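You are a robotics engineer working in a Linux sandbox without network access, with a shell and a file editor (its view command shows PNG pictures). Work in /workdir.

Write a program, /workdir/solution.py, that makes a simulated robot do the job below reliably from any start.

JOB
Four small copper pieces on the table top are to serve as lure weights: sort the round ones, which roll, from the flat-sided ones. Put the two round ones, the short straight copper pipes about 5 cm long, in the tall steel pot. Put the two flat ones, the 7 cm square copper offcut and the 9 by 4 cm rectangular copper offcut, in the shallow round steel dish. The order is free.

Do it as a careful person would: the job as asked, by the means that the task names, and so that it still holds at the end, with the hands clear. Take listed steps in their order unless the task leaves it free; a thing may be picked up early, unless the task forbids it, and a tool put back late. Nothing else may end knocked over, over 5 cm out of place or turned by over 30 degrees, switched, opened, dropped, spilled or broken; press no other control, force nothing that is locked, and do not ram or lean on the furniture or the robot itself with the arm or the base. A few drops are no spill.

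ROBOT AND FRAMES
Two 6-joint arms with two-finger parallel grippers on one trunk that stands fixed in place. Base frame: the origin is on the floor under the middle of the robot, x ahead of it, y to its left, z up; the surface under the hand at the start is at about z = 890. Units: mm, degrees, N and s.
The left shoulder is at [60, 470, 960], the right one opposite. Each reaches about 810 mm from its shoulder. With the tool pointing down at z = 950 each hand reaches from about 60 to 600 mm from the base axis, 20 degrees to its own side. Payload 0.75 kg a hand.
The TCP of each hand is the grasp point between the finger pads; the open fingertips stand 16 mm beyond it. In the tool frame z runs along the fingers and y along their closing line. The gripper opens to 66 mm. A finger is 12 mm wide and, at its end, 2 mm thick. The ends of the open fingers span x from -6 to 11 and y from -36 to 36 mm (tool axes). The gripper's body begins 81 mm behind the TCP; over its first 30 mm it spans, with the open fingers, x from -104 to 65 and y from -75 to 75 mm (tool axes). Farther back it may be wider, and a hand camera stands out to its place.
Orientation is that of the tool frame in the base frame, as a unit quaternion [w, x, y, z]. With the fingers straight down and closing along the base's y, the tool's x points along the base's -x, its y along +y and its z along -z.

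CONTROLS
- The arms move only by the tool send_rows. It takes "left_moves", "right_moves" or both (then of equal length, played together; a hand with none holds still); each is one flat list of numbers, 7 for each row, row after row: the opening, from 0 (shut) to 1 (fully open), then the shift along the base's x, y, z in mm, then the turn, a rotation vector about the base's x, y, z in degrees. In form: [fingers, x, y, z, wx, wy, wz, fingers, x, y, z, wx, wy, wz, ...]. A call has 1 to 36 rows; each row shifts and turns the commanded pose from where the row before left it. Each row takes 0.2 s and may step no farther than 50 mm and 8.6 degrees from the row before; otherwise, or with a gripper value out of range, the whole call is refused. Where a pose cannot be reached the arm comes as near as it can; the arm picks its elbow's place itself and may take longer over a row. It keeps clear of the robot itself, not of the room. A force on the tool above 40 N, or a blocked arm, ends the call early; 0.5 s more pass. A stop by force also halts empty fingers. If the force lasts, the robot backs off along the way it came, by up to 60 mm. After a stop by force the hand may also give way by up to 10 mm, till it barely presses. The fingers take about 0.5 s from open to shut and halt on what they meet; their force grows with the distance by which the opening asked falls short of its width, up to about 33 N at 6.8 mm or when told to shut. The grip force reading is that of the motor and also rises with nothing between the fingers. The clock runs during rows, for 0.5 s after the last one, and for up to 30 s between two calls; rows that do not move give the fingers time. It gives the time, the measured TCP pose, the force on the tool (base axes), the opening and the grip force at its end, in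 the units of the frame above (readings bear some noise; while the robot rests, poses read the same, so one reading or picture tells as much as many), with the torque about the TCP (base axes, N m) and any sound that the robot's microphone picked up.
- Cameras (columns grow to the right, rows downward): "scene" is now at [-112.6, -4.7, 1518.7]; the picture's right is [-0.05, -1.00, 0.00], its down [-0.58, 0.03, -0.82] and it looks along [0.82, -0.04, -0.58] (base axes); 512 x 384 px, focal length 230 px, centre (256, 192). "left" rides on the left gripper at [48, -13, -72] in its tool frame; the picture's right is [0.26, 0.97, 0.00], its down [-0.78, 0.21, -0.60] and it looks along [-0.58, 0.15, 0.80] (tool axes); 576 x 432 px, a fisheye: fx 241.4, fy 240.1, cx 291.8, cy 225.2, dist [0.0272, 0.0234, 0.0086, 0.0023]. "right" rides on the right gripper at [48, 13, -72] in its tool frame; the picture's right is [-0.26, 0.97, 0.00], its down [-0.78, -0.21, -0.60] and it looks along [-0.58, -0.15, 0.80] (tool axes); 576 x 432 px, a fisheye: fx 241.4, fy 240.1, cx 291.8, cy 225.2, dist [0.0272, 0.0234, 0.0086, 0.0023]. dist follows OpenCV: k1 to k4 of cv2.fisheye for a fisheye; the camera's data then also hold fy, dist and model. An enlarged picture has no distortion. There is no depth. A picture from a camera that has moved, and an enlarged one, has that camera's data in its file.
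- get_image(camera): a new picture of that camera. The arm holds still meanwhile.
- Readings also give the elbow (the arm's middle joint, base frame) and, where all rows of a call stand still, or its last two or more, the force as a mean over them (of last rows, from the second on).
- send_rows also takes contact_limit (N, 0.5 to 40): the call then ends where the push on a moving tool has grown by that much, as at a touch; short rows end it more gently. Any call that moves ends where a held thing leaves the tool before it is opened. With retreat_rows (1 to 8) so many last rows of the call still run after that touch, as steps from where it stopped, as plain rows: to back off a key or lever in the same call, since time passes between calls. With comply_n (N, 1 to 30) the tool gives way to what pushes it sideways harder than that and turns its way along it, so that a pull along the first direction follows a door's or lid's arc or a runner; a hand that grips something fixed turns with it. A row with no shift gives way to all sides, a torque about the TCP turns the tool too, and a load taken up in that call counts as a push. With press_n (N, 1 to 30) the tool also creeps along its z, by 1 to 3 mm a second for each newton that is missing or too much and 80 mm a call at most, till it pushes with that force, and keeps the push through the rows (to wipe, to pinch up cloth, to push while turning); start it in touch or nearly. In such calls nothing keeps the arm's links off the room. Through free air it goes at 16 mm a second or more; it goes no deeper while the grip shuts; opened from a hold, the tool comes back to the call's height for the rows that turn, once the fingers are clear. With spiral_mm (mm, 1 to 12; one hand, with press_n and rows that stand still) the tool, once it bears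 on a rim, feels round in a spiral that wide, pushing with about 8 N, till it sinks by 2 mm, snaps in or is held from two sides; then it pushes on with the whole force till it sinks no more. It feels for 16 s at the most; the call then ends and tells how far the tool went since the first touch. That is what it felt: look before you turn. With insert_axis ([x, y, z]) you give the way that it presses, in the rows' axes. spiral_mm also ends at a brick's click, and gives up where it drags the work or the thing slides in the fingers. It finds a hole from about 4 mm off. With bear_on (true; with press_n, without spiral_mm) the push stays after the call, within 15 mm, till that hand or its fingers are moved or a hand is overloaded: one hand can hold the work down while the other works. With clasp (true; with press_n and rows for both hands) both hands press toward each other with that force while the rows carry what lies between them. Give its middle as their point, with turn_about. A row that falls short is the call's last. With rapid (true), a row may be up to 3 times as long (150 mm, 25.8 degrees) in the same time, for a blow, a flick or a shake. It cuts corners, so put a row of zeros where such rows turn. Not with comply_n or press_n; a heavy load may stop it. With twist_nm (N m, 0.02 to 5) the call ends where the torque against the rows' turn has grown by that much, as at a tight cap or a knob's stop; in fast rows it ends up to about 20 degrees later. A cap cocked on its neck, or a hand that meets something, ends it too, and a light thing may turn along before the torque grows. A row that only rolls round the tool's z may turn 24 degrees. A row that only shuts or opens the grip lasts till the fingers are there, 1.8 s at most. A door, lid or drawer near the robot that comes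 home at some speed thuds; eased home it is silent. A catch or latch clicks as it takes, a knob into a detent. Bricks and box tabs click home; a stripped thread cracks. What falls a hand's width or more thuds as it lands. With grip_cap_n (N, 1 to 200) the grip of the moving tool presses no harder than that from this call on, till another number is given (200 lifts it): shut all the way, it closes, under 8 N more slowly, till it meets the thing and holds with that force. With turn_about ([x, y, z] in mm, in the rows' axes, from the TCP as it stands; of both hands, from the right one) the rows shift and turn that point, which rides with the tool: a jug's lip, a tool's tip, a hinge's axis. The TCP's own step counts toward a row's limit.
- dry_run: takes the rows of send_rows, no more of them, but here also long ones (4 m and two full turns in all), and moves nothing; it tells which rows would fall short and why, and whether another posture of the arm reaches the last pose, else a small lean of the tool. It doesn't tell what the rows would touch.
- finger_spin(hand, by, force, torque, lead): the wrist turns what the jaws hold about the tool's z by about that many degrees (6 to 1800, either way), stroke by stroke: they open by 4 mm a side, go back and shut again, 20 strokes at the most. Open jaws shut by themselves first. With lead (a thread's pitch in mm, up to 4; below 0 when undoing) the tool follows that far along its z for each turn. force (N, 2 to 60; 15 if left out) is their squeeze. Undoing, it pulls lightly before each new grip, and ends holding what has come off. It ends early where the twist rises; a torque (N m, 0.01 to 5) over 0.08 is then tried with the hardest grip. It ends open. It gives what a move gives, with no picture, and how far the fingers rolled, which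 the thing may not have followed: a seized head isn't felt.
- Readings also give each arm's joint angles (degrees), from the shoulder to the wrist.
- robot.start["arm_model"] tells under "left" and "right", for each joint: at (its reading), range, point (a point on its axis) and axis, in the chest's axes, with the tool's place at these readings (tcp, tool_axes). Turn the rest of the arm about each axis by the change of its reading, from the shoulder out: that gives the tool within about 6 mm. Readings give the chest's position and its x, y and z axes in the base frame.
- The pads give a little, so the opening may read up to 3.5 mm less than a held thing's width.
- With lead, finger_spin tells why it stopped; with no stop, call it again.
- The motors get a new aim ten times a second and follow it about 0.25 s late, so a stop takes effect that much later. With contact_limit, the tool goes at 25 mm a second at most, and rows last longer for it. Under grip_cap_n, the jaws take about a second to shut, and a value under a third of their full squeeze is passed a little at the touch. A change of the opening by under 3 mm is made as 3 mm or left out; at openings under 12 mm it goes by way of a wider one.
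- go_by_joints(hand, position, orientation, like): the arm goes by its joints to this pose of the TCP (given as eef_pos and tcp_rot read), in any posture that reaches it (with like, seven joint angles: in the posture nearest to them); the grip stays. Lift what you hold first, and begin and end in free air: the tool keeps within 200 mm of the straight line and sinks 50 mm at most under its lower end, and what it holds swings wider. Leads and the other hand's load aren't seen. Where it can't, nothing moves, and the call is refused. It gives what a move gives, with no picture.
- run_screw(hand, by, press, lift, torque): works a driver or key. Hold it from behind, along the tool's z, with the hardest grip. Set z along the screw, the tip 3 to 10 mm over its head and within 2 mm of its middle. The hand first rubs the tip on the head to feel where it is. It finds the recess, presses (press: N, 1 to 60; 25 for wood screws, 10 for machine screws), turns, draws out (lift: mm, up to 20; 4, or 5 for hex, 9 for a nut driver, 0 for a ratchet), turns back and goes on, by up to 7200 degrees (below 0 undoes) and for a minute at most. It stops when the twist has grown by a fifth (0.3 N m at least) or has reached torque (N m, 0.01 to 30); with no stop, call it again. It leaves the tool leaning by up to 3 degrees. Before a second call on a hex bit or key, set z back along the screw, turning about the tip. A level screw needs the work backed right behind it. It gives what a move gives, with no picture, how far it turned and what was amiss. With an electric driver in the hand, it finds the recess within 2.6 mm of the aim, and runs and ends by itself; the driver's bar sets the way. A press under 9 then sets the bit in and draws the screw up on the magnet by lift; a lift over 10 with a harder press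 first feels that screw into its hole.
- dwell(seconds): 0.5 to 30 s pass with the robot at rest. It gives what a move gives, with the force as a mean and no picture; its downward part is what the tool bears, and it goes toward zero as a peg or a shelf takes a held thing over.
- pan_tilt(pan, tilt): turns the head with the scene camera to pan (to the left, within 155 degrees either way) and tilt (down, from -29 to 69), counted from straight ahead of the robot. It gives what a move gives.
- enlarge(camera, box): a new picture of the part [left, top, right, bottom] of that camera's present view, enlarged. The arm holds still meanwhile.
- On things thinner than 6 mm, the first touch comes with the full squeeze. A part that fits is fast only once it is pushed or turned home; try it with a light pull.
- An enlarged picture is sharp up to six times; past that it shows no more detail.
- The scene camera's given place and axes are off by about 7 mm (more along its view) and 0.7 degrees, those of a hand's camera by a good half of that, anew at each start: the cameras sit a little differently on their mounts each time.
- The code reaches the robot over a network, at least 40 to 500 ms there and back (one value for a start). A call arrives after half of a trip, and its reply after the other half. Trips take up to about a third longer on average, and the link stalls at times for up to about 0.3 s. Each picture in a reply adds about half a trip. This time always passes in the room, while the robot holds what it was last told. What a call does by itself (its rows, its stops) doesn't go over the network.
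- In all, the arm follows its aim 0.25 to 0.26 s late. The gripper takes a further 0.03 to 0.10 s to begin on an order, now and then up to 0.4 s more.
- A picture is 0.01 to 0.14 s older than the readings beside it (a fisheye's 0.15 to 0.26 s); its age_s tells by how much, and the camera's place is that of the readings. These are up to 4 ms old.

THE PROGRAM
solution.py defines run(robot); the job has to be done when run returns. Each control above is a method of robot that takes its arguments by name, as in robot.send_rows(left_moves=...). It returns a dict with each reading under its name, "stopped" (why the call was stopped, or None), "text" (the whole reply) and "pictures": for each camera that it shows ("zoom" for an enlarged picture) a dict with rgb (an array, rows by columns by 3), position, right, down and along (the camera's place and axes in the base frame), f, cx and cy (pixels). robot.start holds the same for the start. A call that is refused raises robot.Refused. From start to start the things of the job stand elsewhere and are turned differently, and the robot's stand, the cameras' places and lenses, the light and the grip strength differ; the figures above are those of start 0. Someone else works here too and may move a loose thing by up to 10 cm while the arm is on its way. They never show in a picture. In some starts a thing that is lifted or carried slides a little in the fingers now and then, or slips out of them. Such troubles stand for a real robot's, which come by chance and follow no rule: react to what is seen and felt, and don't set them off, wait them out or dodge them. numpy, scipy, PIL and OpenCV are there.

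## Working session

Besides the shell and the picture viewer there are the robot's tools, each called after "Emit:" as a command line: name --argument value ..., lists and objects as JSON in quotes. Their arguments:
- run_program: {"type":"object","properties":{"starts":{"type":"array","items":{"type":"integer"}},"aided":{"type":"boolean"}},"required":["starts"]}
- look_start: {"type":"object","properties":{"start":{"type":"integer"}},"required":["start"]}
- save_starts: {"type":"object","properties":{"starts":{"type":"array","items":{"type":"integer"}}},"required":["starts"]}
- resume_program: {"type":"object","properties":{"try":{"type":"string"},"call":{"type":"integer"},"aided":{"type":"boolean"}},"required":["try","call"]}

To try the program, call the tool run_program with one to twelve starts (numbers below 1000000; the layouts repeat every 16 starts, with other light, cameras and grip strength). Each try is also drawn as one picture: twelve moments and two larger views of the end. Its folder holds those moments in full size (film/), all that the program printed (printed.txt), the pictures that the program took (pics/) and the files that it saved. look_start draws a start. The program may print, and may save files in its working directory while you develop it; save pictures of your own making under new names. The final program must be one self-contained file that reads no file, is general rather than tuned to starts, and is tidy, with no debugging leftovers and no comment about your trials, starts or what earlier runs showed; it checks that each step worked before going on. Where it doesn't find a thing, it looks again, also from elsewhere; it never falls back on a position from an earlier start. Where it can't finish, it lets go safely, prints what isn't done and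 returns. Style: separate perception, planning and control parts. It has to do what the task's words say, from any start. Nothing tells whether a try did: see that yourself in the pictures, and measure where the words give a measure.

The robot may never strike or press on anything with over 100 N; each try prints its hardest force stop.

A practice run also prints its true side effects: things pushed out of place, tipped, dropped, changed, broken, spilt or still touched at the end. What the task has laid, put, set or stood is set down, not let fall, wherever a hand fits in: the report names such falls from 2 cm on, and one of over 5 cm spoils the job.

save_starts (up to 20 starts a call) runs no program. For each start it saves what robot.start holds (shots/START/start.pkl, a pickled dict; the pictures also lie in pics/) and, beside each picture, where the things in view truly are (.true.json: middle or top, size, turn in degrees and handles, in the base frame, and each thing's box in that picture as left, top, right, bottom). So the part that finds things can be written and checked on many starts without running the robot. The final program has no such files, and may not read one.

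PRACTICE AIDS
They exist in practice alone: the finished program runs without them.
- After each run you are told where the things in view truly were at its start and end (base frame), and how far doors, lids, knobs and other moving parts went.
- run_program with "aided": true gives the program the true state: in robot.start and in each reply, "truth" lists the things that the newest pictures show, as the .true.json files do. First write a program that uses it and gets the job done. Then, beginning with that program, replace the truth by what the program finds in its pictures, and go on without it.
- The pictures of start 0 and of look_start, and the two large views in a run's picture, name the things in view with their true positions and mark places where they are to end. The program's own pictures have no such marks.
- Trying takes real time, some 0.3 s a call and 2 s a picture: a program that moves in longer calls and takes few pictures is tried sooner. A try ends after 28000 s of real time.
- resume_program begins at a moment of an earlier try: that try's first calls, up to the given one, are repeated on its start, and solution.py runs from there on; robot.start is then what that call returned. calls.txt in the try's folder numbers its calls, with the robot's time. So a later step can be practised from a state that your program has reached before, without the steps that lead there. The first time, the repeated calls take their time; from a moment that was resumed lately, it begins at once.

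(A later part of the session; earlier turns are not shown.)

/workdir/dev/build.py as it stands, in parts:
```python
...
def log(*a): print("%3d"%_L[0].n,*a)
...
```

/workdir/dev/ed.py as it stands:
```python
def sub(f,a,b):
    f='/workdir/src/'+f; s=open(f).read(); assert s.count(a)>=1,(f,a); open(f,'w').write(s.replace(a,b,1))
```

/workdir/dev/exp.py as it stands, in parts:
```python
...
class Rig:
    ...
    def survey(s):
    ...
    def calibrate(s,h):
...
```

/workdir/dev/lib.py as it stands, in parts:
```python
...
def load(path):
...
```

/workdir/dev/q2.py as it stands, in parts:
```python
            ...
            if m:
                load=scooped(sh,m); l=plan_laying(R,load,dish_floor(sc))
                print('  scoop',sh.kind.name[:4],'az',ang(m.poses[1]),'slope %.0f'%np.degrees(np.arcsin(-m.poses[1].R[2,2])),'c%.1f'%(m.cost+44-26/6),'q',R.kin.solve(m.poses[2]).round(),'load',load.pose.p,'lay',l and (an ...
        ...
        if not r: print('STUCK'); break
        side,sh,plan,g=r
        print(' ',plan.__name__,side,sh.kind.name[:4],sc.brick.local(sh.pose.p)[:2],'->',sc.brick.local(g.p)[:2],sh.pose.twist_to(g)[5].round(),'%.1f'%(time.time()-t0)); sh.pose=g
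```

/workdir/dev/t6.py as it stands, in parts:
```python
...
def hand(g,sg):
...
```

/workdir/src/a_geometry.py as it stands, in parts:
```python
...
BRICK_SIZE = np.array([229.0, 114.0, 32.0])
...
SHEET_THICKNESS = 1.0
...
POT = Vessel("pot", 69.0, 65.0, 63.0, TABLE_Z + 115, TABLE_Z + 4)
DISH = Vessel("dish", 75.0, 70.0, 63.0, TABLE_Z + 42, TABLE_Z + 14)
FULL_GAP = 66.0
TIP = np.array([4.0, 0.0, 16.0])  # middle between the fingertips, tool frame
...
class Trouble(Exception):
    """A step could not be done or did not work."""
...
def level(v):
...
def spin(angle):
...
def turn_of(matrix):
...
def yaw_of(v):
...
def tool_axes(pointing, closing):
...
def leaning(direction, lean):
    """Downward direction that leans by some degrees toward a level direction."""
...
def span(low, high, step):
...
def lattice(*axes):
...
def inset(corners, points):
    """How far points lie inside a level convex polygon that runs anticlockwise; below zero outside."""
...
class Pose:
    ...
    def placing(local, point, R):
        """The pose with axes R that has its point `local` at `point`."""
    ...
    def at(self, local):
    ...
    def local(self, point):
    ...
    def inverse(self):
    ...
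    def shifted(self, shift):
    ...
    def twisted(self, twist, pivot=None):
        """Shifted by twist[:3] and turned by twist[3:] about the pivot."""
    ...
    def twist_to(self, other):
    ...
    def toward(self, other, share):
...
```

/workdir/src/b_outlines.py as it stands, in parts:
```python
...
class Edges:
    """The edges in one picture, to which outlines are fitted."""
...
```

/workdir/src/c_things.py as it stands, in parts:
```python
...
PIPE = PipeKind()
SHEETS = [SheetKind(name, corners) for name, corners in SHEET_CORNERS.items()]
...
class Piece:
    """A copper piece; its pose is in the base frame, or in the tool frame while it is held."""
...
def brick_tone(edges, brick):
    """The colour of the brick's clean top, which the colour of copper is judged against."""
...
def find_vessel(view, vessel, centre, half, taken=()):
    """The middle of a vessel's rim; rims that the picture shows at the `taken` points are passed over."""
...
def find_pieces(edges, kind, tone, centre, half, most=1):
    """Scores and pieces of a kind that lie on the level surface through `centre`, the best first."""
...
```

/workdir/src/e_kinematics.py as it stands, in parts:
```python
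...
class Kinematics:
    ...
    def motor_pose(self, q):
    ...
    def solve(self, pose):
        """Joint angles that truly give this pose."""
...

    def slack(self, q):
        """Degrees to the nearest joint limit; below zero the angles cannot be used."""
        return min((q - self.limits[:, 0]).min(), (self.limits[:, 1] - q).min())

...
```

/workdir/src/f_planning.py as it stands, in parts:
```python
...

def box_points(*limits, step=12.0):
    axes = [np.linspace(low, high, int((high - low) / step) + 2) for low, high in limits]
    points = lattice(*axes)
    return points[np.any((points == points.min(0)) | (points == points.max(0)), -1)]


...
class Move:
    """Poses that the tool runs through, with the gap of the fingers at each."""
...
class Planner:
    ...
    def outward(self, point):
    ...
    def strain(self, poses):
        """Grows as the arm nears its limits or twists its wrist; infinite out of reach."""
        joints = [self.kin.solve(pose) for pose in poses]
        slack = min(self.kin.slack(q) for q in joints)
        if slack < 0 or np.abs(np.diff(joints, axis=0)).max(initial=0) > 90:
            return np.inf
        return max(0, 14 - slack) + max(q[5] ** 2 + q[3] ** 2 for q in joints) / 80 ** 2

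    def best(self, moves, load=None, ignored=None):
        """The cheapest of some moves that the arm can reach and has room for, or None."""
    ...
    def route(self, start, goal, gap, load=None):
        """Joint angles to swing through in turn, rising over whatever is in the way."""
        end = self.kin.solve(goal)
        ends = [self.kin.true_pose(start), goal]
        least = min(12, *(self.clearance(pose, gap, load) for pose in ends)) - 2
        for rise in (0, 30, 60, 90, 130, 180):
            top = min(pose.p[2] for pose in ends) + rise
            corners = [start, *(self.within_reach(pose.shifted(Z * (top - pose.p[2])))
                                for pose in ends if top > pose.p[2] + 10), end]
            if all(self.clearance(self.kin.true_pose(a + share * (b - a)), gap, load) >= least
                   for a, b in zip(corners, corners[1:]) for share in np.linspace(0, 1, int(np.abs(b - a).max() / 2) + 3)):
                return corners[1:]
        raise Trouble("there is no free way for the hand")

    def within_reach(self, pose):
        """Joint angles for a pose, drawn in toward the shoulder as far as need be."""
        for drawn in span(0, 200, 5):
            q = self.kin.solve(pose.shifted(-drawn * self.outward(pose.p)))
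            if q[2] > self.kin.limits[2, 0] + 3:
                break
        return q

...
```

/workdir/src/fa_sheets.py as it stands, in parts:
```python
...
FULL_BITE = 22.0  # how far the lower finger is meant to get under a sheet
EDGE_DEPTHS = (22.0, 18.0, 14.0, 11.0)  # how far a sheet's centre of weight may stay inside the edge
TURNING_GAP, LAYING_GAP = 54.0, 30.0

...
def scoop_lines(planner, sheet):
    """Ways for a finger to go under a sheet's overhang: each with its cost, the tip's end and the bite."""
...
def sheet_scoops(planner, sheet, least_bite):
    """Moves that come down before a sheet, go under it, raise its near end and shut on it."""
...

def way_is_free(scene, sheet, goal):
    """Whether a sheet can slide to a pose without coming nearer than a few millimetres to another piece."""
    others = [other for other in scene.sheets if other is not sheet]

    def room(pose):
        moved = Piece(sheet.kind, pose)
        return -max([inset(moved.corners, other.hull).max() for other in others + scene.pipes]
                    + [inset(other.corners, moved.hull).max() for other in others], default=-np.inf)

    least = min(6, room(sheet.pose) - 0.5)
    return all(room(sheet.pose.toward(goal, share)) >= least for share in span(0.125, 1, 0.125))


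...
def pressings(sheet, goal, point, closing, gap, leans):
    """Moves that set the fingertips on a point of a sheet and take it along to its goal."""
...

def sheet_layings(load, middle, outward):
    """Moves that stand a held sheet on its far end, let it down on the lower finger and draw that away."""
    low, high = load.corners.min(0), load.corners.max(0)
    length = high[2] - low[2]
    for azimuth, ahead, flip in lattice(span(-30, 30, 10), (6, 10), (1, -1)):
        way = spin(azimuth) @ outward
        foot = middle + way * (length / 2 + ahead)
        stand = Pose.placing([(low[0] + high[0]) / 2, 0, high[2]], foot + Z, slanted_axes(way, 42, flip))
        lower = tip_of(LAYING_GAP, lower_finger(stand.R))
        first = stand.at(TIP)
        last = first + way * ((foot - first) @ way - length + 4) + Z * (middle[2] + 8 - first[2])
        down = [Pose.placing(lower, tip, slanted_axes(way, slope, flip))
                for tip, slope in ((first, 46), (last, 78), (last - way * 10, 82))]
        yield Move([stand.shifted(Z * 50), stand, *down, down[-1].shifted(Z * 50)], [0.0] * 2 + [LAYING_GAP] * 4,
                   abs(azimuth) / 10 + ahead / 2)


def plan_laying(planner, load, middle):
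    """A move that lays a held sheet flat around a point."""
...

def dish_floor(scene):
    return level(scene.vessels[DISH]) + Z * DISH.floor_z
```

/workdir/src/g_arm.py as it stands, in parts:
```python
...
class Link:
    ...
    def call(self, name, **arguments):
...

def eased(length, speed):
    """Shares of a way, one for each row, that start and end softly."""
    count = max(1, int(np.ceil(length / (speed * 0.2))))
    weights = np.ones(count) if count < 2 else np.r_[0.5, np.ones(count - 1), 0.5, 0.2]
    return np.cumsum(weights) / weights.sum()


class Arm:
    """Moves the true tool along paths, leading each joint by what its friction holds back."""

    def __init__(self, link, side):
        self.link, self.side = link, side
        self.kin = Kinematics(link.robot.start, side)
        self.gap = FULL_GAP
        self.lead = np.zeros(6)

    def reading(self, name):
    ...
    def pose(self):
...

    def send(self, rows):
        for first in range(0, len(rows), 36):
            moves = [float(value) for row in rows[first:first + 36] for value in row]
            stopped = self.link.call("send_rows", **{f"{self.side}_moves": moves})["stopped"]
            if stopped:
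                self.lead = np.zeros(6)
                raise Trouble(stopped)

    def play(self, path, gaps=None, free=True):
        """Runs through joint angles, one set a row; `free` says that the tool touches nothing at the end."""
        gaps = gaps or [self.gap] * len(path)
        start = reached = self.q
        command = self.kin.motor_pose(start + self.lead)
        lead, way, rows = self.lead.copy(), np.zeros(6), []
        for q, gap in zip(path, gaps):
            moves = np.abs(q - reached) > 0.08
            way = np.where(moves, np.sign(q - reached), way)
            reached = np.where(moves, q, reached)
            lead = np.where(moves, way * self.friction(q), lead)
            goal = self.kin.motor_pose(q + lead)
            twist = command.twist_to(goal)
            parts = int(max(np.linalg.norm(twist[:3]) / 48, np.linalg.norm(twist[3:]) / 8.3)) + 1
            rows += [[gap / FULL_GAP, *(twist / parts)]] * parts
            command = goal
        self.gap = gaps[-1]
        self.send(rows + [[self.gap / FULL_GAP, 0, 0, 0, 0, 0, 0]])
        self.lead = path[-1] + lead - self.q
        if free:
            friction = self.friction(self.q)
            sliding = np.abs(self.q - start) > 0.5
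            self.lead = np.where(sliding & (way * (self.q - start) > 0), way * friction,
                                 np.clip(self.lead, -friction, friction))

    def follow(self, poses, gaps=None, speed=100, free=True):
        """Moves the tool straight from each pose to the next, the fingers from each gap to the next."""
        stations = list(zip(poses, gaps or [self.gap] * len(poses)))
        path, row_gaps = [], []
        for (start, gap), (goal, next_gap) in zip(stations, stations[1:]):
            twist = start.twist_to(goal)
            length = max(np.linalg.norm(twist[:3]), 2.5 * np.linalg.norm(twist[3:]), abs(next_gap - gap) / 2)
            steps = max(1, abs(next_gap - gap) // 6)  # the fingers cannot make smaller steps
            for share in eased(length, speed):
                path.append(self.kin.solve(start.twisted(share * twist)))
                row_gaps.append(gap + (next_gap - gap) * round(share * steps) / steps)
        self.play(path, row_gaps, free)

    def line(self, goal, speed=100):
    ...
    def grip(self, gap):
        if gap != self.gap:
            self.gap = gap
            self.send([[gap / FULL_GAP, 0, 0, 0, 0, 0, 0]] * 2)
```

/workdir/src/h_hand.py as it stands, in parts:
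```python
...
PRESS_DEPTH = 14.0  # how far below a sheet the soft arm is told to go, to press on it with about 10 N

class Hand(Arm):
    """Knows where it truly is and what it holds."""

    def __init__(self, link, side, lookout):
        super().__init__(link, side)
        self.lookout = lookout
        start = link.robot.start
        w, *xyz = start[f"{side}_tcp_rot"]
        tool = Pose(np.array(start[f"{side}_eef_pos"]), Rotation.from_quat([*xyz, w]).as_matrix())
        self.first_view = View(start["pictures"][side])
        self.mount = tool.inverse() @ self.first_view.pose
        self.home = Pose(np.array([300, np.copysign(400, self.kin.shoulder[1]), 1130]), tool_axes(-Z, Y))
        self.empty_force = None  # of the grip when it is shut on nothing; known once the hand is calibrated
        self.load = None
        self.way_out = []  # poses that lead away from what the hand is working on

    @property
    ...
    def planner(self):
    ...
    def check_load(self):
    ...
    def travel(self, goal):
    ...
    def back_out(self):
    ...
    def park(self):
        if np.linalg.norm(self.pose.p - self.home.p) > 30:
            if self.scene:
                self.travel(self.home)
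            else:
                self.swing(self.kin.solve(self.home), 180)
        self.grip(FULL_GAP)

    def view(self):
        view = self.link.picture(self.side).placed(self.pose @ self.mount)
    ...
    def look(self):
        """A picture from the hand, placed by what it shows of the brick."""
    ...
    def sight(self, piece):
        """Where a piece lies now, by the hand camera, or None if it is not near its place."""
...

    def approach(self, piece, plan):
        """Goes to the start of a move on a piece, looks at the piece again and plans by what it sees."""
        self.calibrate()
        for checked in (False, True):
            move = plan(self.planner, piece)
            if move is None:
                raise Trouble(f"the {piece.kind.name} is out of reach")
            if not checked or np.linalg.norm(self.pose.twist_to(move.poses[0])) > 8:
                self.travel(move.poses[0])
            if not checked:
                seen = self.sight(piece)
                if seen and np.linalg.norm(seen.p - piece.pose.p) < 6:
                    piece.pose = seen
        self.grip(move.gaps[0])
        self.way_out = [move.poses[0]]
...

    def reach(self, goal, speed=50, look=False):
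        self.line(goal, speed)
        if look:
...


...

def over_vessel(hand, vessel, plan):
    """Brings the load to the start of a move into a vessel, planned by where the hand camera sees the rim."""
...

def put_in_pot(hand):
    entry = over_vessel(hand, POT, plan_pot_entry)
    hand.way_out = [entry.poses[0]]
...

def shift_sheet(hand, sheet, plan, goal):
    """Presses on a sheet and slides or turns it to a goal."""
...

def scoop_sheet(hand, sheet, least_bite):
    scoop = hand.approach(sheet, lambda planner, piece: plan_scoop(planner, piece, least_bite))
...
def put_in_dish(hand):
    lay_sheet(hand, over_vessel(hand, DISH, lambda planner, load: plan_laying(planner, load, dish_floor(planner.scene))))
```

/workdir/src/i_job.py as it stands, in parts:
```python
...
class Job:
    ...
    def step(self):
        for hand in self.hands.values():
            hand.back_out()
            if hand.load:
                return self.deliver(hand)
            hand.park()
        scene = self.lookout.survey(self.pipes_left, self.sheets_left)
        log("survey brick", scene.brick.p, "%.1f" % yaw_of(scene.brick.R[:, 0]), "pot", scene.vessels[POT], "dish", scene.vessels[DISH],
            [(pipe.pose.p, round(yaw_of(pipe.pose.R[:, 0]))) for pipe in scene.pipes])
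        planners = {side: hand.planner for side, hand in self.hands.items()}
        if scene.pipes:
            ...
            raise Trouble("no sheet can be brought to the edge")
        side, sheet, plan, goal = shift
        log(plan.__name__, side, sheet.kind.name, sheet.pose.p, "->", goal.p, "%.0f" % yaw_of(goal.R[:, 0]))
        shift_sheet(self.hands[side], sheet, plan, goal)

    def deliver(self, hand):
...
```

View /workdir/runs/011_start36/film.png

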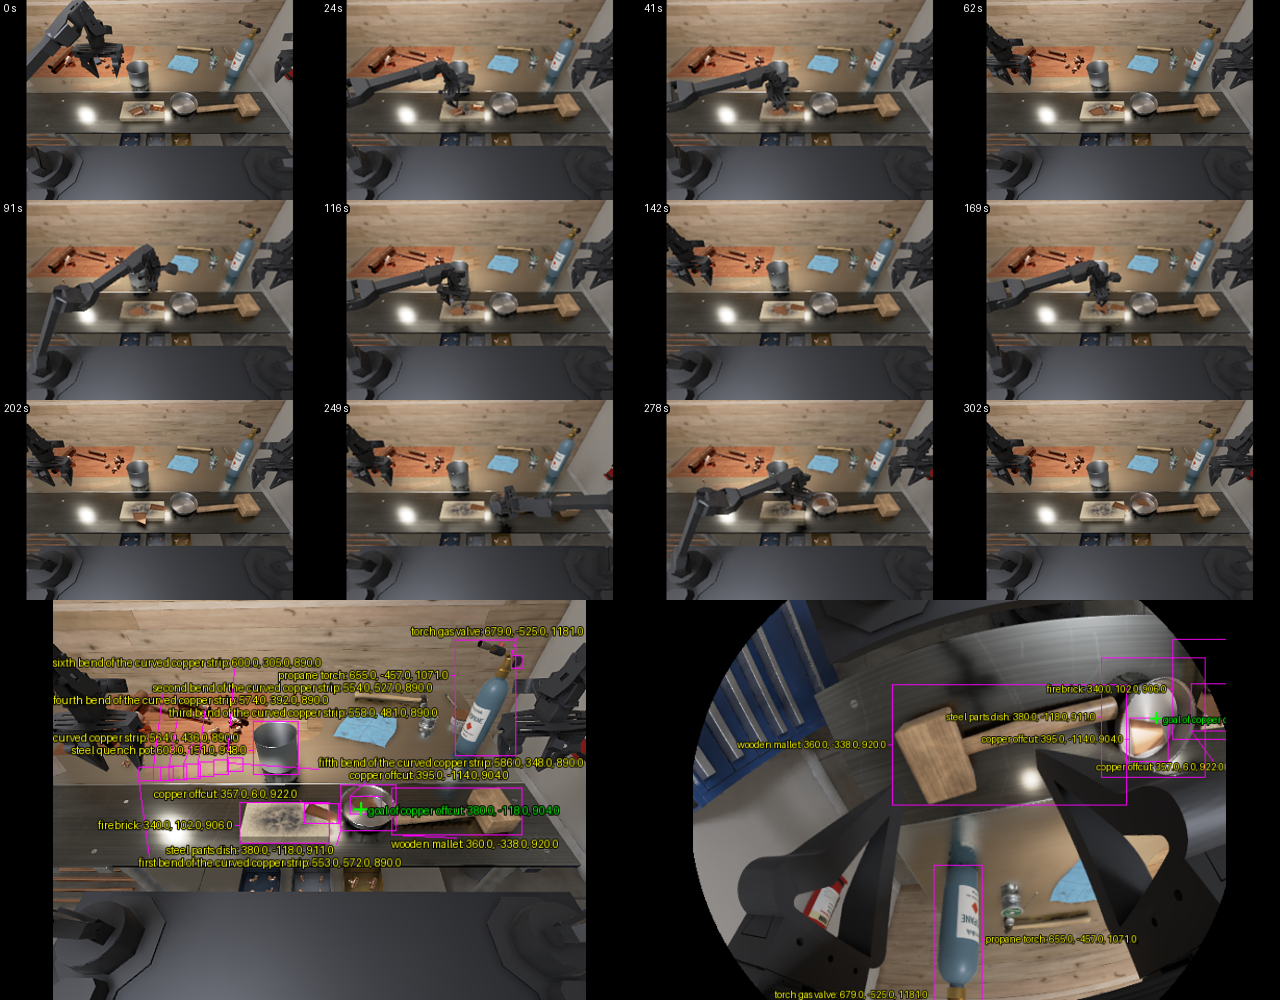

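```bash
cd /workdir && cat > dev/resumed.py <<'E'

import pickle
def resumed(robot):
    st=pickle.load(open('/workdir/shots/0/start.pkl','rb'))
    if 'arm_model' not in robot.start or not robot.start.get('pictures',{}).get('left'):
        r=robot.dwell(seconds=.5); s=dict(r); s['arm_model']=st['arm_model']
        s['pictures']={h:robot.get_image(camera=h)['pictures'][h] for h in('left','right')}
        robot.start=s
E
cat > dev/x1.py <<'E'

def run(robot):
    resumed(robot); job=Job(robot); sc=job.lookout.survey(0,SHEETS); h=job.hands['left']; h.calibrate()
    sheet=[s for s in sc.sheets if s.kind is SHEETS[0]][0]
    def measure():
        e=Edges(h.look()); f=find_pieces(e,sheet.kind,brick_tone(e,sc.brick),sheet.pose.p-Z,(100,100))
        old=sheet.pose; sheet.pose=f[0][1].pose; return old.twist_to(sheet.pose)
    for gap,lean,twist,legs,depth in((0,0,-50,(25,-25,25,-25),14),(0,0,50,(25,-25,25,-25),8),(0,15,-50,(25,-25,25,-25),14),(20,0,50,(25,-25,25,-25),14),(0,0,-60,(25,-25),14),(0,0,40,(1,),14)):
        c=sheet.pose.p; cl=np.cross(Z,h.planner.outward(c))
        m=h.planner.best(pressings(sheet,sheet.pose,c,cl,gap,(-lean,)),ignored=sheet) 
        h.grip(66); h.travel(m.poses[0]); measure(); c=sheet.pose.p
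        m=h.planner.best(pressings(sheet,sheet.pose,c,cl,gap,(-lean,)),ignored=sheet); start=m.poses[1]
        h.grip(gap); h.reach(start.shifted(Z*6)); P=start.shifted(-Z*depth)
        h.follow([h.pose,P],speed=25,free=False); log('down',h.pose.at(TIP)-start.at(TIP),start.twist_to(h.pose)[3:],h.reading('contact_force'))
        poses=[P]; way=sc.brick.R[:,0]; s=0; u=0
        for l in legs:
            s+=abs(l); u+=l; poses.append(P.twisted(np.r_[-way*u,0,0,twist*s/np.abs(legs).sum()],c))
        h.follow(poses,speed=25,free=False); log('end',h.pose.at(TIP)-start.at(TIP),start.twist_to(h.pose)[3:],h.reading('contact_force'))
        p=h.pose; h.follow([p,p.shifted(Z*8)],speed=30); log('off',h.pose.at(TIP)-start.at(TIP))
        h.line(m.poses[0]); h.grip(66); log('RESULT',gap,lean,twist,legs,depth,'->',measure())
E
python3 dev/build.py dev/resumed.py dev/x1.py; sed -n 54,61p runs/011_start36/calls.txt
```

```text
54 103.1 s get_image
55 106.8 s send_rows
56 109.0 s send_rows
57 109.2 s get_image
58 109.9 s enlarge
59 110.4 s enlarge
60 110.9 s enlarge
61 115.7 s send_rows
```

Emit:
resume_program --try "011_start36" --call 55

```text
start 36: the program ran to its end; ended at 284 s after 87 calls; force stops 2, the hardest at 40 N; side effects: none; picture: runs/012_start36/film.png
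truly, at the start (base frame, mm): short copper pipe middle [307.0, 122.0, 930.0], turned 32.0 degrees; steel quench pot middle [608.0, 151.0, 948.0], turned 82.0 degrees; short copper pipe middle [355.0, 21.0, 930.0], turned 169.0 degrees; copper offcut middle [345.0, 21.0, 922.0], turned -101.0 degrees; dish top [380.0, -118.0, 904.0], turned -90.0 degrees; copper offcut middle [314.0, 129.0, 922.0], turned 32.0 degrees; wooden mallet middle [360.0, -338.0, 920.0], turned -86.0 degrees; firebrick middle [340.0, 102.0, 906.0], turned -90.0 degrees; torch gas valve middle [679.0, -525.0, 1181.0], turned to 0.0 degrees (shut 0.0, open 180.0); propane torch middle [655.0, -457.0, 1071.0], turned -160.0 degrees; steel parts dish middle [380.0, -118.0, 911.0], turned -90.0 degrees; sixth bend of the curved copper strip middle [600.0, 305.0, 890.0], turned to 0.0 degrees (shut 0.0, open 70.0); fifth bend of the curved copper strip middle [586.0, 348.0, 890.0], turned to 0.0 degrees (shut 0.0, open 70.0)
truly, at the end (base frame, mm): steel quench pot middle [608.0, 151.0, 948.0], turned 82.0 degrees; copper offcut middle [350.0, 19.0, 922.0], turned -100.0 degrees; dish top [380.0, -118.0, 904.0], turned -90.0 degrees; copper offcut middle [333.0, 133.0, 922.0], turned 44.0 degrees; firebrick middle [340.0, 102.0, 906.0], turned -90.0 degrees; wooden mallet middle [360.0, -338.0, 920.0], turned -86.0 degrees; steel parts dish middle [380.0, -118.0, 911.0], turned -90.0 degrees; sixth bend of the curved copper strip middle [600.0, 305.0, 890.0], turned to 0.0 degrees (shut 0.0, open 70.0); fifth bend of the curved copper strip middle [586.0, 348.0, 890.0], turned to 0.0 degrees (shut 0.0, open 70.0); fourth bend of the curved copper strip middle [574.0, 392.0, 890.0],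 turned to 0.0 degrees (shut 0.0, open 70.0); propane torch middle [655.0, -457.0, 1071.0], turned -160.0 degrees; curved copper strip middle [564.0, 436.0, 890.0], turned -90.0 degrees; torch gas valve middle [679.0, -525.0, 1181.0], turned to 0.0 degrees (shut 0.0, open 180.0); third bend of the curved copper strip middle [558.0, 481.0, 890.0], turned to 0.0 degrees (shut 0.0, open 70.0)
truly, parts that move: torch gas valve turns from 0 (shut) to 180 (open) degrees: 0 at the start, 0 to 0 on the way, 0 at the end; sixth bend of the curved copper strip turns from 0 (shut) to 70 (open) degrees: 0 at the start, 0 to 0 on the way, 0 at the end; fifth bend of the curved copper strip turns from 0 (shut) to 70 (open) degrees: 0 at the start, 0 to 0 on the way, 0 at the end; third bend of the curved copper strip turns from 0 (shut) to 70 (open) degrees: 0 at the start, 0 to 0 on the way, 0 at the end; fourth bend of the curved copper strip turns from 0 (shut) to 70 (open) degrees: 0 at the start, 0 to 0 on the way, 0 at the end; second bend of the curved copper strip turns from 0 (shut) to 70 (open) degrees: 0 at the start, 0 to 0 on the way, 0 at the end; first bend of the curved copper strip turns from 0 (shut) to 70 (open) degrees: 0 at the start, 0 to 0 on the way, 0 at the end; twelfth bend of the large copper sheet turns from 0 (shut) to 45 (open) degrees: -0 at the start, -0 to -0 on the way, -0 at the end
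1.9  0.8 -2.1] [-0.5 -0.7 -0.1] [3.5, -3.5, 26.8]
 20 end [ 5.8  3.6 -2.6] [ -0.5  -0.2 -49.9] [-5.9, 12.6, 14.1]
 21 off [1.8 0.8 4.7]
 24   fix [ 0.1 -0.2  0. ] [0.1 0.1 0.1]
 24 RESULT 0 0 -50 (25, -25, 25, -25) 14 -> [  5.6   2.2   0.    0.    0.  -30. ]
 25   at left [317.1 121.3 973.1] q [-51.  17.  82.  -0.  83.   2.] F [13.6, -17.2, 2.5]
 26   fix [ 0.4 -0.1  0.5] [0.  0.2 0.1]
 28   reach miss 1.2 [0.1 1.2 0.1] F [2.6, -2.3, 6.9]
 29 down [-1.  -0.8 -2. ] [-0.3 -0.1 -0.1] [4.8, -4.7, 18.1]
 31 end [ 1.8  1.8 -1.5] [ 0.7 -1.4 49.8] [-9.4, 15.4, 3.3]
 32 off [-1.1  0.6  7.7]
 35   fix [0.1 0.1 0.5] [0.  0.2 0.1]
 35 RESULT 0 0 50 (25, -25, 25, -25) 8 -> [ 3.1 -0.9  0.   0.   0.  31.3]
 36   at left [317.5 125.1 975.2] q [-52.  28.  65.   1. 103.   1.] F [-13.8, 19.3, -8.0]
 37   fix [0.7 0.3 0.2] [-0.   0.7  0. ]
 41   reach miss 1.4 [ 1.  -0.1  0.9] F [2.0, -2.2, -4.2]
 42 down [ 0.8 -1.  -2.3] [-0.9 -0.6 -0. ] [7.8, -9.6, 23.8]
 44 end [ 9.7  3.5 -1.7] [ -0.8  -0.5 -49.6] [-8.7, 17.6, 11.2]
 45 off [ 5.2 -1.2  8.2]
 48   fix [ 0.3 -0.2  0.5] [-0.1  0.7 -0.1]
 48 RESULT 0 15 -50 (25, -25, 25, -25) 14 -> [ 3.8  2.1  0.   0.   0.  -6.5]
 49   at left [324.3 122.6 974.8] q [-51.  17.  80.   0.  83.   1.] F [13.4, -18.5, 3.2]
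 50   fix [0.1 0.1 0.1] [0.1 0.1 0. ]
 52   reach miss 0.6 [-0.3  0.3  0.4] F [2.0, -3.2, 7.3]
 53 down [ 0.8 -0.4 -1.9] [-0.7 -0.8  0.3] [3.9, -6.7, 25.9]
 55 end [ 3.8  2.8 -1.9] [-0.1 -1.4 50.3] [-6.4, 14.3, 13.3]
 56 off [-0.5 -1.   6.4]
 59   fix [ 0.  -0.1 -0.2] [-0.   0.1 -0. ]
 59 RESULT 20 0 50 (25, -25, 25, -25) 14 -> [ 0.4  1.5  0.   0.   0.  33. ]
 60   at left [327.  124.9 973.4] q [-50.  17.  81.   0.  83.   1.] F [14.9, -17.2, 3.2]
 61   fix [ 0.  -0.2  0.6] [-0.   0.1  0. ]
 64   reach miss 1.5 [ 1.   0.5 -0.9] F [-11.3, 14.1, -2.8]
 65 down [ 1.4 -0.4 -1.7] [-0.8 -0.8 -0.1] [5.5, -5.5, 26.3]
 66 end [ 4.6  3.8 -1.2] [ -0.8  -0.1 -59.2] [-10.3, 17.8, 10.4]
 67 off [0.5 0.4 7.6]
 70   fix [ 0.3  0.2 -0. ] [0.1 0.2 0. ]
 70 RESULT 0 0 -60 (25, -25) 14 -> [  6.1   3.    0.    0.    0.  -16. ]
 71   at left [330.1 126.1 973.7] q [-50.  17.  80.  -0.  83.   2.] F [13.8, -17.7, 2.9]
 72   fix [ 0.4  0.4 -0.2] [0.1 0.1 0.1]
 78   reach miss 1.5 [ 0.8  0.4 -1.1] F [13.5, -16.6, 1.0]
 79 down [ 1.5  1.3 -2.4] [-0.6 -0.8  0. ] [6.5, -6.2, 24.8]
 80 end [ 2.8  1.3 -1.1] [-1.1 -1.6 40.1] [4.5, -3.0, 3.7]
 81 off [1.6 1.6 7. ]
 84   fix [-0.2 -0.  -0.3] [0.1 0.  0. ]
 84 RESULT 0 0 40 (1,) 14 -> [-0.1 -1.3  0.   0.   0.   0.5]
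```

```bash
cd /workdir/dev && python3 - <<'E'
from ed import sub
f='/workdir/src/fa_sheets.py'; s=open(f).read()
a=s.index('def way_is_free'); b=s.index('def sheet_layings')
s=s[:a]+'''def way_is_free(scene, sheet, goal, more=()):
    """Whether a sheet keeps a few millimetres off the other pieces on its way to a goal and at some more poses."""
    others = [other for other in scene.sheets if other is not sheet]

    def room(pose):
        moved = Piece(sheet.kind, pose)
        return -max([inset(moved.corners, other.hull).max() for other in others + scene.pipes]
                    + [inset(other.corners, moved.hull).max() for other in others], default=-np.inf)

    least = min(6, room(sheet.pose) - 0.5)
    return (all(room(pose) >= 8 for pose in more)
            and all(room(sheet.pose.toward(goal, share)) >= least for share in span(0.125, 1, 0.125)))


def on_brick(scene, kind, along, depth, R):
    """A sheet with its centre of weight some way along the brick and inside its front edge."""
    return Piece(kind, Pose(scene.brick.at([along, depth - BRICK_SIZE[1] / 2, SHEET_THICKNESS]), R))


def best_bite(taker, sheet):
    return max(bite for *_, bite in scoop_lines(taker, sheet))


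def edge_tracks(taker, sheet, bite):
    """Slides of a sheet to places at the edge where the arm of `taker` can take it, the shortest first."""
    scene = taker.scene
    bites = [best_bite(taker, on_brick(scene, sheet.kind, 0, depth, sheet.pose.R)) for depth in EDGE_DEPTHS]
    if max(bites) < bite:
        return
    depth = EDGE_DEPTHS[int(np.argmax(np.round(bites)))]
    places = [on_brick(scene, sheet.kind, along, depth, sheet.pose.R) for along in span(-90, 90, 10)]
    for place in sorted(places, key=lambda place: np.linalg.norm(place.pose.p - sheet.pose.p)):
        if way_is_free(scene, sheet, place.pose):
            scoop = taker.best(sheet_scoops(taker, place, max(bites) - 1.5), ignored=sheet)
            if scoop and taker.strain(scoop.poses) < 6:
                yield [place.pose]


def turning_tracks(taker, sheet):
    """Strokes to and fro that turn a sheet until a long part of it points at the front edge."""
    scene, angles = taker.scene, span(-180, 170, 10)
    good = np.array([best_bite(taker, on_brick(scene, sheet.kind, 0, 15, spin(angle) @ sheet.pose.R)) > FULL_BITE - 1
                     for angle in angles])
    good &= np.roll(good, 1) & np.roll(good, -1) & (angles != 0)
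    middles = [scene.brick.at([*place, SHEET_THICKNESS]) for place in lattice(span(-72, 72, 12), span(-18, 18, 9))]
    for angle in sorted(angles[good], key=abs)[:4]:
        strokes = int(np.ceil(abs(angle) / (TURN_PER_MM * STROKE)))
        turned = [spin(share * angle) @ sheet.pose.R for share in np.linspace(0, 1, strokes + 1)]
        for middle in sorted(middles, key=lambda middle: np.linalg.norm(middle - sheet.pose.p)):
            for way in scene.brick.R.T[:2]:
                ends = middle + np.outer([-0.5, 0.5], way * STROKE)
                track = [Pose(ends[count % 2], R) for count, R in enumerate(turned)]
                if way_is_free(scene, sheet, track[0], [Pose(end, R) for end in ends for R in turned]):
                    yield track


def plan_pressing(planner, sheet, track):
    """A move that sets the shut fingertips on a sheet, with their long edge flat, and leads it along a track."""
    point = sheet.pose.p + planner.scene.brick.R[:, 1] * 3 + Z * 2
    carries = [pose @ sheet.pose.inverse() for pose in [sheet.pose, *track]]
    way = spin(-turn_of(carries[-1].R)[2] / 2) @ planner.outward(point)
    axes = [(0, tool_axes(-Z, np.cross(Z, way)))] + [(lean, tool_axes(leaning(way, lean), flip * way))
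                                                     for lean, flip in lattice((15, 30), (1, -1))]
    moves = []
    for lean, R in axes:
        start = Pose.placing(TIP, point, R)
        moves.append(Move([start.shifted(Z * 50), *(carry @ start for carry in carries)], [0.0] * (len(carries) + 1),
                          lean / 6))
    return planner.best(moves, ignored=sheet)


def plan_shift(planners, taker, bite):
    """The side, the sheet and the track of a slide or turn that brings a scoop nearer, or None."""
    sheets = taker.scene.sheets
    for sheet, tracks in ([(sheet, edge_tracks(taker, sheet, bite)) for sheet in sheets]
                          + [(sheet, turning_tracks(taker, sheet)) for sheet in sheets]):
        for track in itertools.islice(tracks, 8):
            moves = {side: plan_pressing(planner, sheet, track) for side, planner in planners.items()}
            if any(moves.values()):
                return min(filter(moves.get, moves), key=lambda side: moves[side].cost), sheet, track
    return None


'''+s[b:]
open(f,'w').write(s)
sub('fa_sheets.py','TURNING_GAP, LAYING_GAP = 54.0, 30.0','''TURN_PER_MM, STROKE = 0.28, 30.0  # a sheet turns with a fingertip only while it slides, and only this fast
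LAYING_GAP = 30.0''')
sub('fa_sheets.py','(22.0, 18.0, 14.0, 11.0)','(22.0, 18.0, 15.0, 12.0)')
sub('f_planning.py','''        return max(0, 14 - slack) + max(q[5] ** 2 + q[3] ** 2 for q in joints) / 80 ** 2''',
'''        stretch = max(0, EASY_ELBOW_BEND - min(self.kin.elbow_bend(q) for q in joints))
        return max(0, 10 - slack) + 0.7 * stretch + max(q[5] ** 2 + q[3] ** 2 for q in joints) / 80 ** 2''')
sub('f_planning.py','''

def box_points(''','''
EASY_ELBOW_BEND = 38.0  # with a straighter elbow the joints' friction reads as a large force on the tool


def box_points(''')
sub('f_planning.py','''            if q[2] > self.kin.limits[2, 0] + 3:
                break''','''            if self.kin.elbow_bend(q) > min(EASY_ELBOW_BEND, bend):
                break''')
sub('f_planning.py','''    def within_reach(self, pose):
        """Joint angles for a pose, drawn in toward the shoulder as far as need be."""
''','''    def raised(self, pose, height):
        """Joint angles for a pose above a given one, drawn in toward the shoulder so as not to stretch the arm."""
        bend = self.kin.elbow_bend(self.kin.solve(pose))
''')
sub('f_planning.py','pose.shifted(-drawn * self.outward(pose.p))','pose.shifted(Z * (height - pose.p[2]) - drawn * self.outward(pose.p))')
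sub('f_planning.py','''            corners = [start, *(self.within_reach(pose.shifted(Z * (top - pose.p[2])))
                                for pose in ends if top > pose.p[2] + 10), end]''','''            corners = [start, *(self.raised(pose, top) for pose in ends if top > pose.p[2] + 10), end]''')
sub('e_kinematics.py','''    def slack(self, q):''','''    def elbow_bend(self, q):
        return q[2] - self.crook

    def slack(self, q):''')
# arm
f='/workdir/src/g_arm.py'; s=open(f).read()
a=s.index('def eased'); b=s.index('class Arm')
s=s[:a]+'''def eased(length, speed):
    """Shares of a way, one for each row, that start and end softly."""
    count = int(np.ceil(length / (speed * 0.2)))
    if count < 2:
        return np.array([0.75, 1.0])
    halvings = max(2, int(np.ceil(np.log2(length / count / 2.5))))
    steps = np.r_[0.5, np.ones(count - 1), 0.5 ** np.arange(1, halvings + 1)]
    return np.cumsum(steps) / steps.sum()


'''+s[b:]
a=s.index('    def send('); b=s.index('    def follow(')
s=s[:a]+'''    def send(self, rows):
        """Plays rows; returns why the robot stopped, if it did."""
        for first in range(0, len(rows), 36):
            moves = [float(value) for row in rows[first:first + 36] for value in row]
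            stopped = self.link.call("send_rows", **{f"{self.side}_moves": moves})["stopped"]
            if stopped:
                self.lead = np.zeros(6)
                return stopped
        return None

    def attempt(self, path, gaps, free):
        start = reached = self.q
        command = self.kin.motor_pose(start + self.lead)
        lead = np.clip(self.lead, -self.friction(start), self.friction(start)) if free else self.lead
        way, rows = np.zeros(6), []
        for q, gap in zip(path, gaps):
            moves = np.abs(q - reached) > 0.08
            way = np.where(moves, np.sign(q - reached), way)
            reached = np.where(moves, q, reached)
            lead = np.where(moves, way * self.friction(q), lead)
            goal = self.kin.motor_pose(q + lead)
            twist = command.twist_to(goal)
            parts = int(max(np.linalg.norm(twist[:3]) / 48, np.linalg.norm(twist[3:]) / 8.3)) + 1
            rows += [[gap / FULL_GAP, *(twist / parts)]] * parts
            command = goal
        stopped = self.send(rows + [[gaps[-1] / FULL_GAP, 0, 0, 0, 0, 0, 0]])
        if not stopped:
            self.lead = path[-1] + lead - self.q
            if free:
                friction = self.friction(self.q)
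                sliding = (np.abs(self.q - start) > 0.5) & (way * (self.q - start) > 0)
                self.lead = np.where(sliding, way * friction, np.clip(self.lead, -friction, friction))
        return stopped

    def play(self, path, gaps=None, free=True):
        """Runs through joint angles, one set a row; `free` says that the tool touches nothing at the end.

        In a stretched arm, friction alone can trip the stop on force; only then does the move go on.
        """
        gaps = gaps or [self.gap] * len(path)
        for _ in range(4):
            stopped = self.attempt(path, gaps, free)
            if not stopped:
                self.gap = gaps[-1]
                return
            done = np.linalg.norm(np.array(path) - self.q, axis=1).argmin()
            path, gaps, self.gap = path[done:], gaps[done:], gaps[done]
            log("  STOP", stopped[:90], self.q.round(), self.reading("contact_force"))
            if "force" not in stopped or self.kin.elbow_bend(self.q) > EASY_ELBOW_BEND:
                break
        raise Trouble(stopped)

'''+s[b:]
open(f,'w').write(s)
sub('g_arm.py','''            self.send([[gap / FULL_GAP, 0, 0, 0, 0, 0, 0]] * 2)
''','''            stopped = self.send([[gap / FULL_GAP, 0, 0, 0, 0, 0, 0]] * 2)
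            if stopped:
                raise Trouble(stopped)
''')
f='/workdir/src/h_hand.py'; s=open(f).read()
a=s.index('def shift_sheet'); b=s.index('def scoop_sheet')
s=s[:a]+'''def shift_sheet(hand, sheet, track):
    """Presses on a sheet and slides it along a track."""
    _, *poses = hand.approach(sheet, lambda planner, piece: plan_pressing(planner, piece, track)).poses
    hand.reach(poses[0].shifted(Z * 6))
    pressed = [pose.shifted(-Z * PRESS_DEPTH) for pose in poses]
    try:
        hand.follow([hand.pose, *pressed], speed=30, free=False)
        short = level(poses[-1].at(TIP) - hand.pose.at(TIP))
        log("  pressed", -short, "F", hand.reading("contact_force"))
        if len(track) == 1 and np.linalg.norm(short) > 2.5:
            hand.follow([pressed[-1], pressed[-1].shifted(0.9 * short)], speed=15, free=False)
            log("  pressed", hand.pose.at(TIP) - poses[-1].at(TIP), "F", hand.reading("contact_force"))
    finally:
        hand.way_out = [hand.pose.shifted(Z * 8), hand.pose.shifted(Z * 45)]
    hand.back_out()


'''+s[b:]
open(f,'w').write(s)
sub('i_job.py','''        side, sheet, plan, goal = shift
        log(plan.__name__, side, sheet.kind.name, sheet.pose.p, "->", goal.p, "%.0f" % yaw_of(goal.R[:, 0]))
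        shift_sheet(self.hands[side], sheet, plan, goal)''','''        side, sheet, track = shift
        log("SHIFT", len(track), side, sheet.kind.name, sheet.pose.p, "->", track[-1].p, "%.0f" % yaw_of(track[-1].R[:, 0]))
        shift_sheet(self.hands[side], sheet, track)''')
s=open('q2.py').read()
s=s[:s.index('        side,sh,plan,g=r')]+'''        side,sh,tr=r; g=tr[-1]; m=plan_pressing(pl[side],sh,tr)
        print('  shift',len(tr),side,sh.kind.name[:4],sc.brick.local(sh.pose.p)[:2],'->',sc.brick.local(g.p)[:2],sh.pose.twist_to(g)[5].round(),'c%.1f'%m.cost,'%.1f'%(time.time()-t0)); sh.pose=g
'''
open('q2.py','w').write(s)
E
timeout 550 python3 q2.py | grep -v scoop; python3 q1.py
```

```text
== 0
  shift 1 left rect [ 26.6 -23.8] -> [ 30. -39.] 0.0 c3.8 0.2
  shift 9 left squa [-79.   5.] -> [-87.   9.] -60.0 c0.1 0.7
  shift 1 left squa [-87.   9.] -> [-90. -42.] 0.0 c0.0 0.8
== 1
  shift 1 left squa [-13.1 -33.3] -> [-10. -45.] 0.0 c0.0 0.2
  shift 1 right rect [ 90.  -26.1] -> [ 90. -39.] 0.0 c3.8 0.5
== 2
  shift 1 right rect [ 92.4 -20.2] -> [ 90. -39.] 0.0 c3.8 0.2
  shift 5 left squa [  7.7 -17.9] -> [ -3. -18.] 30.0 c0.0 0.7
  shift 1 left squa [ -3. -18.] -> [ -0. -42.] 0.0 c0.0 0.9
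== 3
  shift 1 left squa [-76.1 -22.6] -> [-80. -39.] 0.0 c0.0 0.2
  shift 1 right rect [68.5 -2.1] -> [ 70. -39.] 0.0 c0.0 0.5
== 4
  shift 9 left squa [-26.3 -16.5] -> [-24. -33.] -60.0 c0.2 0.4
  shift 7 left rect [77.8  5.4] -> [57.  9.] -50.0 c4.3 1.2
  shift 1 left rect [57.  9.] -> [ 60. -39.] 0.0 c0.0 1.3
== 5
  shift 1 left squa [-41.3   2.2] -> [-40. -45.] 0.0 c0.0 0.1
  shift 1 right rect [57.9  2.9] -> [ 60. -42.] 0.0 c2.8 0.5
== 6
  shift 11 left squa [-31.9 -25.5] -> [-36. -33.] -80.0 c0.3 0.5
  shift 1 left squa [-36. -33.] -> [-40. -42.] 0.0 c0.0 0.7
  shift 7 right rect [ 74.  -35.2] -> [ 57. -18.] 50.0 c0.1 1.2
  shift 1 right rect [ 57. -18.] -> [ 60. -42.] 0.0 c0.0 1.3
== 7
  shift 1 left squa [-57.6  12.5] -> [-60. -45.] 0.0 c0.0 0.1
  shift 1 right rect [ 96.1 -27.2] -> [ 90. -42.] 0.0 c0.0 0.4
== 8
  shift 1 left squa [-17.2 -33.7] -> [-20. -45.] 0.0 c0.0 0.1
  shift 5 right rect [80.3  0.7] -> [57. -0.] -30.0 c0.0 0.7
  shift 1 right rect [57. -0.] -> [ 60. -39.] 0.0 c0.0 0.8
== 9
  shift 1 right rect [ 49.9 -25.5] -> [ 60. -42.] 0.0 c0.0 0.2
  shift 9 left squa [-42.6  -2.8] -> [-63.   0.] 60.0 c0.2 0.8
  shift 1 left squa [-63.   0.] -> [-60. -42.] 0.0 c0.0 0.9
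== 10
  shift 1 left rect [83.3  1.1] -> [ 90. -39.] 0.0 c0.0 0.1
  shift 10 left squa [ 14.5 -31.2] -> [ 27. -18.] -70.0 c0.2 0.7
  shift 1 left squa [ 27. -18.] -> [ 30. -42.] 0.0 c0.0 0.8
== 11
  shift 1 left squa [ -9.4 -22.4] -> [-10. -42.] 0.0 c0.0 0.1
  shift 1 left rect [ 70.2 -31.2] -> [ 70. -42.] 0.0 c0.0 0.5
== 12
  shift 1 left rect [22.2 -4. ] -> [ 20. -39.] 0.0 c0.0 0.5
  shift 1 left squa [-68. -15.] -> [ 40. -45.] 0.0 c0.0 1.4
== 13
  shift 1 left squa [  1.3 -15.9] -> [ 20. -39.] 0.0 c3.8 0.3
  shift 1 right rect [ 82.3 -11.3] -> [ 80. -39.] 0.0 c6.2 0.9
== 14
  shift 1 left squa [-14.2 -22.3] -> [-10. -45.] 0.0 c0.0 0.1
  shift 1 right rect [ 89.5 -24.8] -> [ 90. -39.] 0.0 c3.8 0.5
== 15
  shift 1 left squa [-66.4   4.1] -> [-70. -39.] 0.0 c0.0 0.1
  shift 1 right rect [70.1 -4.8] -> [ 70. -39.] 0.0 c0.0 0.4
0 | left lean 0 c0 1 pot lean 60 fall 111 slack 16 q6 0 3 | right lean 30 c9 1 pot lean 50 fall 98 slack 20 q6 -0 3 7.0s
1 | left lean 0 c0 1 pot lean 50 fall 99 slack 22 q6 -0 3 | left lean 10 c3 1 pot lean 50 fall 98 slack 22 q6 -0 3 6.1s
2 | left lean 0 c1 1 pot lean 25 fall 70 slack 21 q6 -0 2 | left lean 10 c3 1 pot lean 25 fall 68 slack 20 q6 -0 2 4.6s
3 | right lean 20 c5 1 pot lean 35 fall 79 slack 23 q6 -0 2 | right lean 0 c0 1 pot lean 35 fall 80 slack 21 q6 -0 3 4.7s
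4 | left lean 0 c0 1 pot lean 35 fall 80 slack 21 q6 -0 2 | left lean 10 c3 1 pot lean 35 fall 80 slack 21 q6 0 2 5.7s
5 | left lean 0 c0 1 pot lean 25 fall 70 slack 20 q6 0 2 | left lean 20 c6 1 pot lean 25 fall 68 slack 19 q6 0 2 4.1s
6 | left lean 0 c0 1 pot lean 35 fall 80 slack 16 q6 -0 2 | left lean 10 c3 1 pot lean 35 fall 80 slack 17 q6 -0 2 4.1s
7 | left lean 0 c0 1 pot lean 55 fall 106 slack 20 q6 0 3 | right lean 0 c1 1 pot lean 20 fall 63 slack 12 q6 0 2 5.3s
8 | left lean 0 c0 1 pot lean 15 fall 57 slack 18 q6 0 2 | left lean 20 c9 2 pot lean 15 fall 55 slack 19 q6 -0 2 3.2s
9 | left lean 0 c0 1 pot lean 50 fall 99 slack 21 q6 0 3 | right lean 0 c0 1 pot lean 40 fall 89 slack 19 q6 0 3 5.8s
10 | left lean 0 c0 1 pot lean 50 fall 99 slack 21 q6 -0 3 | left lean 0 c1 1 pot lean 50 fall 99 slack 21 q6 -0 3 7.4s
11 | left lean 0 c1 1 pot lean 40 fall 89 slack 21 q6 -0 3 | left lean 0 c0 1 pot lean 40 fall 89 slack 21 q6 0 2 7.4s
12 | left lean 0 c1 1 pot lean 55 fall 103 slack 22 q6 -0 3 | left lean 0 c0 1 pot lean 55 fall 103 slack 22 q6 -0 3 8.0s
13 | left lean 0 c1 1 pot lean 50 fall 99 slack 19 q6 0 3 | right lean 20 c5 1 pot lean 55 fall 103 slack 21 q6 0 3 7.8s
14 | right lean 30 c8 1 pot lean 55 fall 103 slack 21 q6 -0 2 | right lean 10 c3 1 pot lean 55 fall 103 slack 21 q6 -0 3 7.9s
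15 | left lean 0 c1 1 pot lean 5 fall 46 slack 20 q6 0 2 | left lean 10 c5 1 pot lean 5 fall 46 slack 19 q6 -0 2 3.6s
```

```bash
cd /workdir/dev && python3 - <<'E'
f='/workdir/src/h_hand.py'; s=open(f).read()
a=s.index('    def approach('); b=s.index('    def reach(')
s=s[:a]+'''    def miss(self, name, point):
        """Asks for a new survey, unless the last one has borne out a place where the hand camera saw nothing."""
        if all(np.linalg.norm(point - other) > 4 for other in self.missed):
            self.missed.append(point)
            raise Trouble(f"the {name} is not where it was")

    def approach(self, piece, plan):
        """Goes to the start of a move on a piece, looks at the piece again and plans by what it sees."""
        self.calibrate()
        self.travel(needed(plan(self.planner, piece), piece.kind.name).poses[0])
        seen = self.sight(piece)
        if seen and np.linalg.norm(seen.p - piece.pose.p) < 6:
            piece.pose = seen
        else:
            self.miss(piece.kind.name, piece.pose.p)
        move = needed(plan(self.planner, piece), piece.kind.name)
        if np.linalg.norm(self.pose.twist_to(move.poses[0])) > 12:
            self.travel(move.poses[0])
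        self.grip(move.gaps[0])
        self.way_out = [move.poses[0]]
        return move

    def approach_vessel(self, vessel, plan):
        """Brings the load to the start of a move into a vessel, planned by where the hand camera sees its rim."""
        rims = self.scene.vessels
        for _ in range(3):
            move = needed(plan(self.planner, self.load), vessel.name)
            self.travel(move.poses[0])
            self.check_load()
            rim = find_vessel(self.view(), vessel, rims[vessel], (200, 200))
            log("  rim", vessel.name, None if rim is None else rim - rims[vessel])
            if rim is None:
                self.miss(vessel.name, rims[vessel])
                return move
            shift, rims[vessel] = rim - rims[vessel], rim
            if np.linalg.norm(shift) < 7:
                return replace(move, poses=[pose.shifted(shift) for pose in move.poses])
        raise Trouble(f"the {vessel.name} is not where it was")

'''+s[b:]
a=s.index('def over_vessel'); b=s.index('def put_in_pot')
s=s[:a]+s[b:]
s=s.replace('over_vessel(hand, POT, plan_pot_entry)','hand.approach_vessel(POT, plan_pot_entry)')
s=s.replace('over_vessel(hand, DISH, lambda planner, load: plan_laying(planner, load, dish_floor(planner.scene)))','hand.approach_vessel(DISH, plan_dish_entry)')
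s=s.replace('''class Hand(Arm):''','''def needed(move, name):
    if move is None:
        raise Trouble(f"the {name} is out of reach")
    return move


class Hand(Arm):''')
s=s.replace('''        self.load = None
        self.way_out''','''        self.load = None
        self.missed = []
        self.way_out''')
s=s.replace('''        self.grip(FULL_GAP)

    def view''','''        if not self.load:
            self.grip(FULL_GAP)

    def view''')
open(f,'w').write(s)
from ed import sub
sub('fa_sheets.py','''def dish_floor(scene):
    return level(scene.vessels[DISH]) + Z * DISH.floor_z
''','''def plan_dish_entry(planner, load):
    return plan_laying(planner, load, level(planner.scene.vessels[DISH]) + Z * DISH.floor_z)
''')
sub('i_job.py','''            if hand.load:
                return self.deliver(hand)
            hand.park()
''','''            hand.park()
''')
sub('i_job.py','''        planners = {side''','''        for hand in self.hands.values():
            if hand.load:
                return self.deliver(hand)
        planners = {side''')
s=open('q2.py').read().replace('plan_laying(R,load,dish_floor(sc))','plan_dish_entry(R,load)'); open('q2.py','w').write(s)
E
python3 build.py; cat > sm.py <<'E'
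"""python3 sm.py NNN : compact summary of the runs with that number"""
import sys,glob,re,os
for d in sorted(glob.glob('/workdir/runs/%s_*'%sys.argv[1]),key=lambda d:int(d.split('start')[1])):
    L=open(d+'/printed.txt').read().split('\n'); print('==',os.path.basename(d),'layout',int(d.split('start')[1])%16)
    for l in L:
        if re.search(sys.argv[2] if len(sys.argv)>2 else r'Trouble|STOP|not sighted|no fix|None$|left:|Error|File|SHIFT|SCOOP|PIPE',l): print('  ',l[:190])
E
```

```text
(no output)
```

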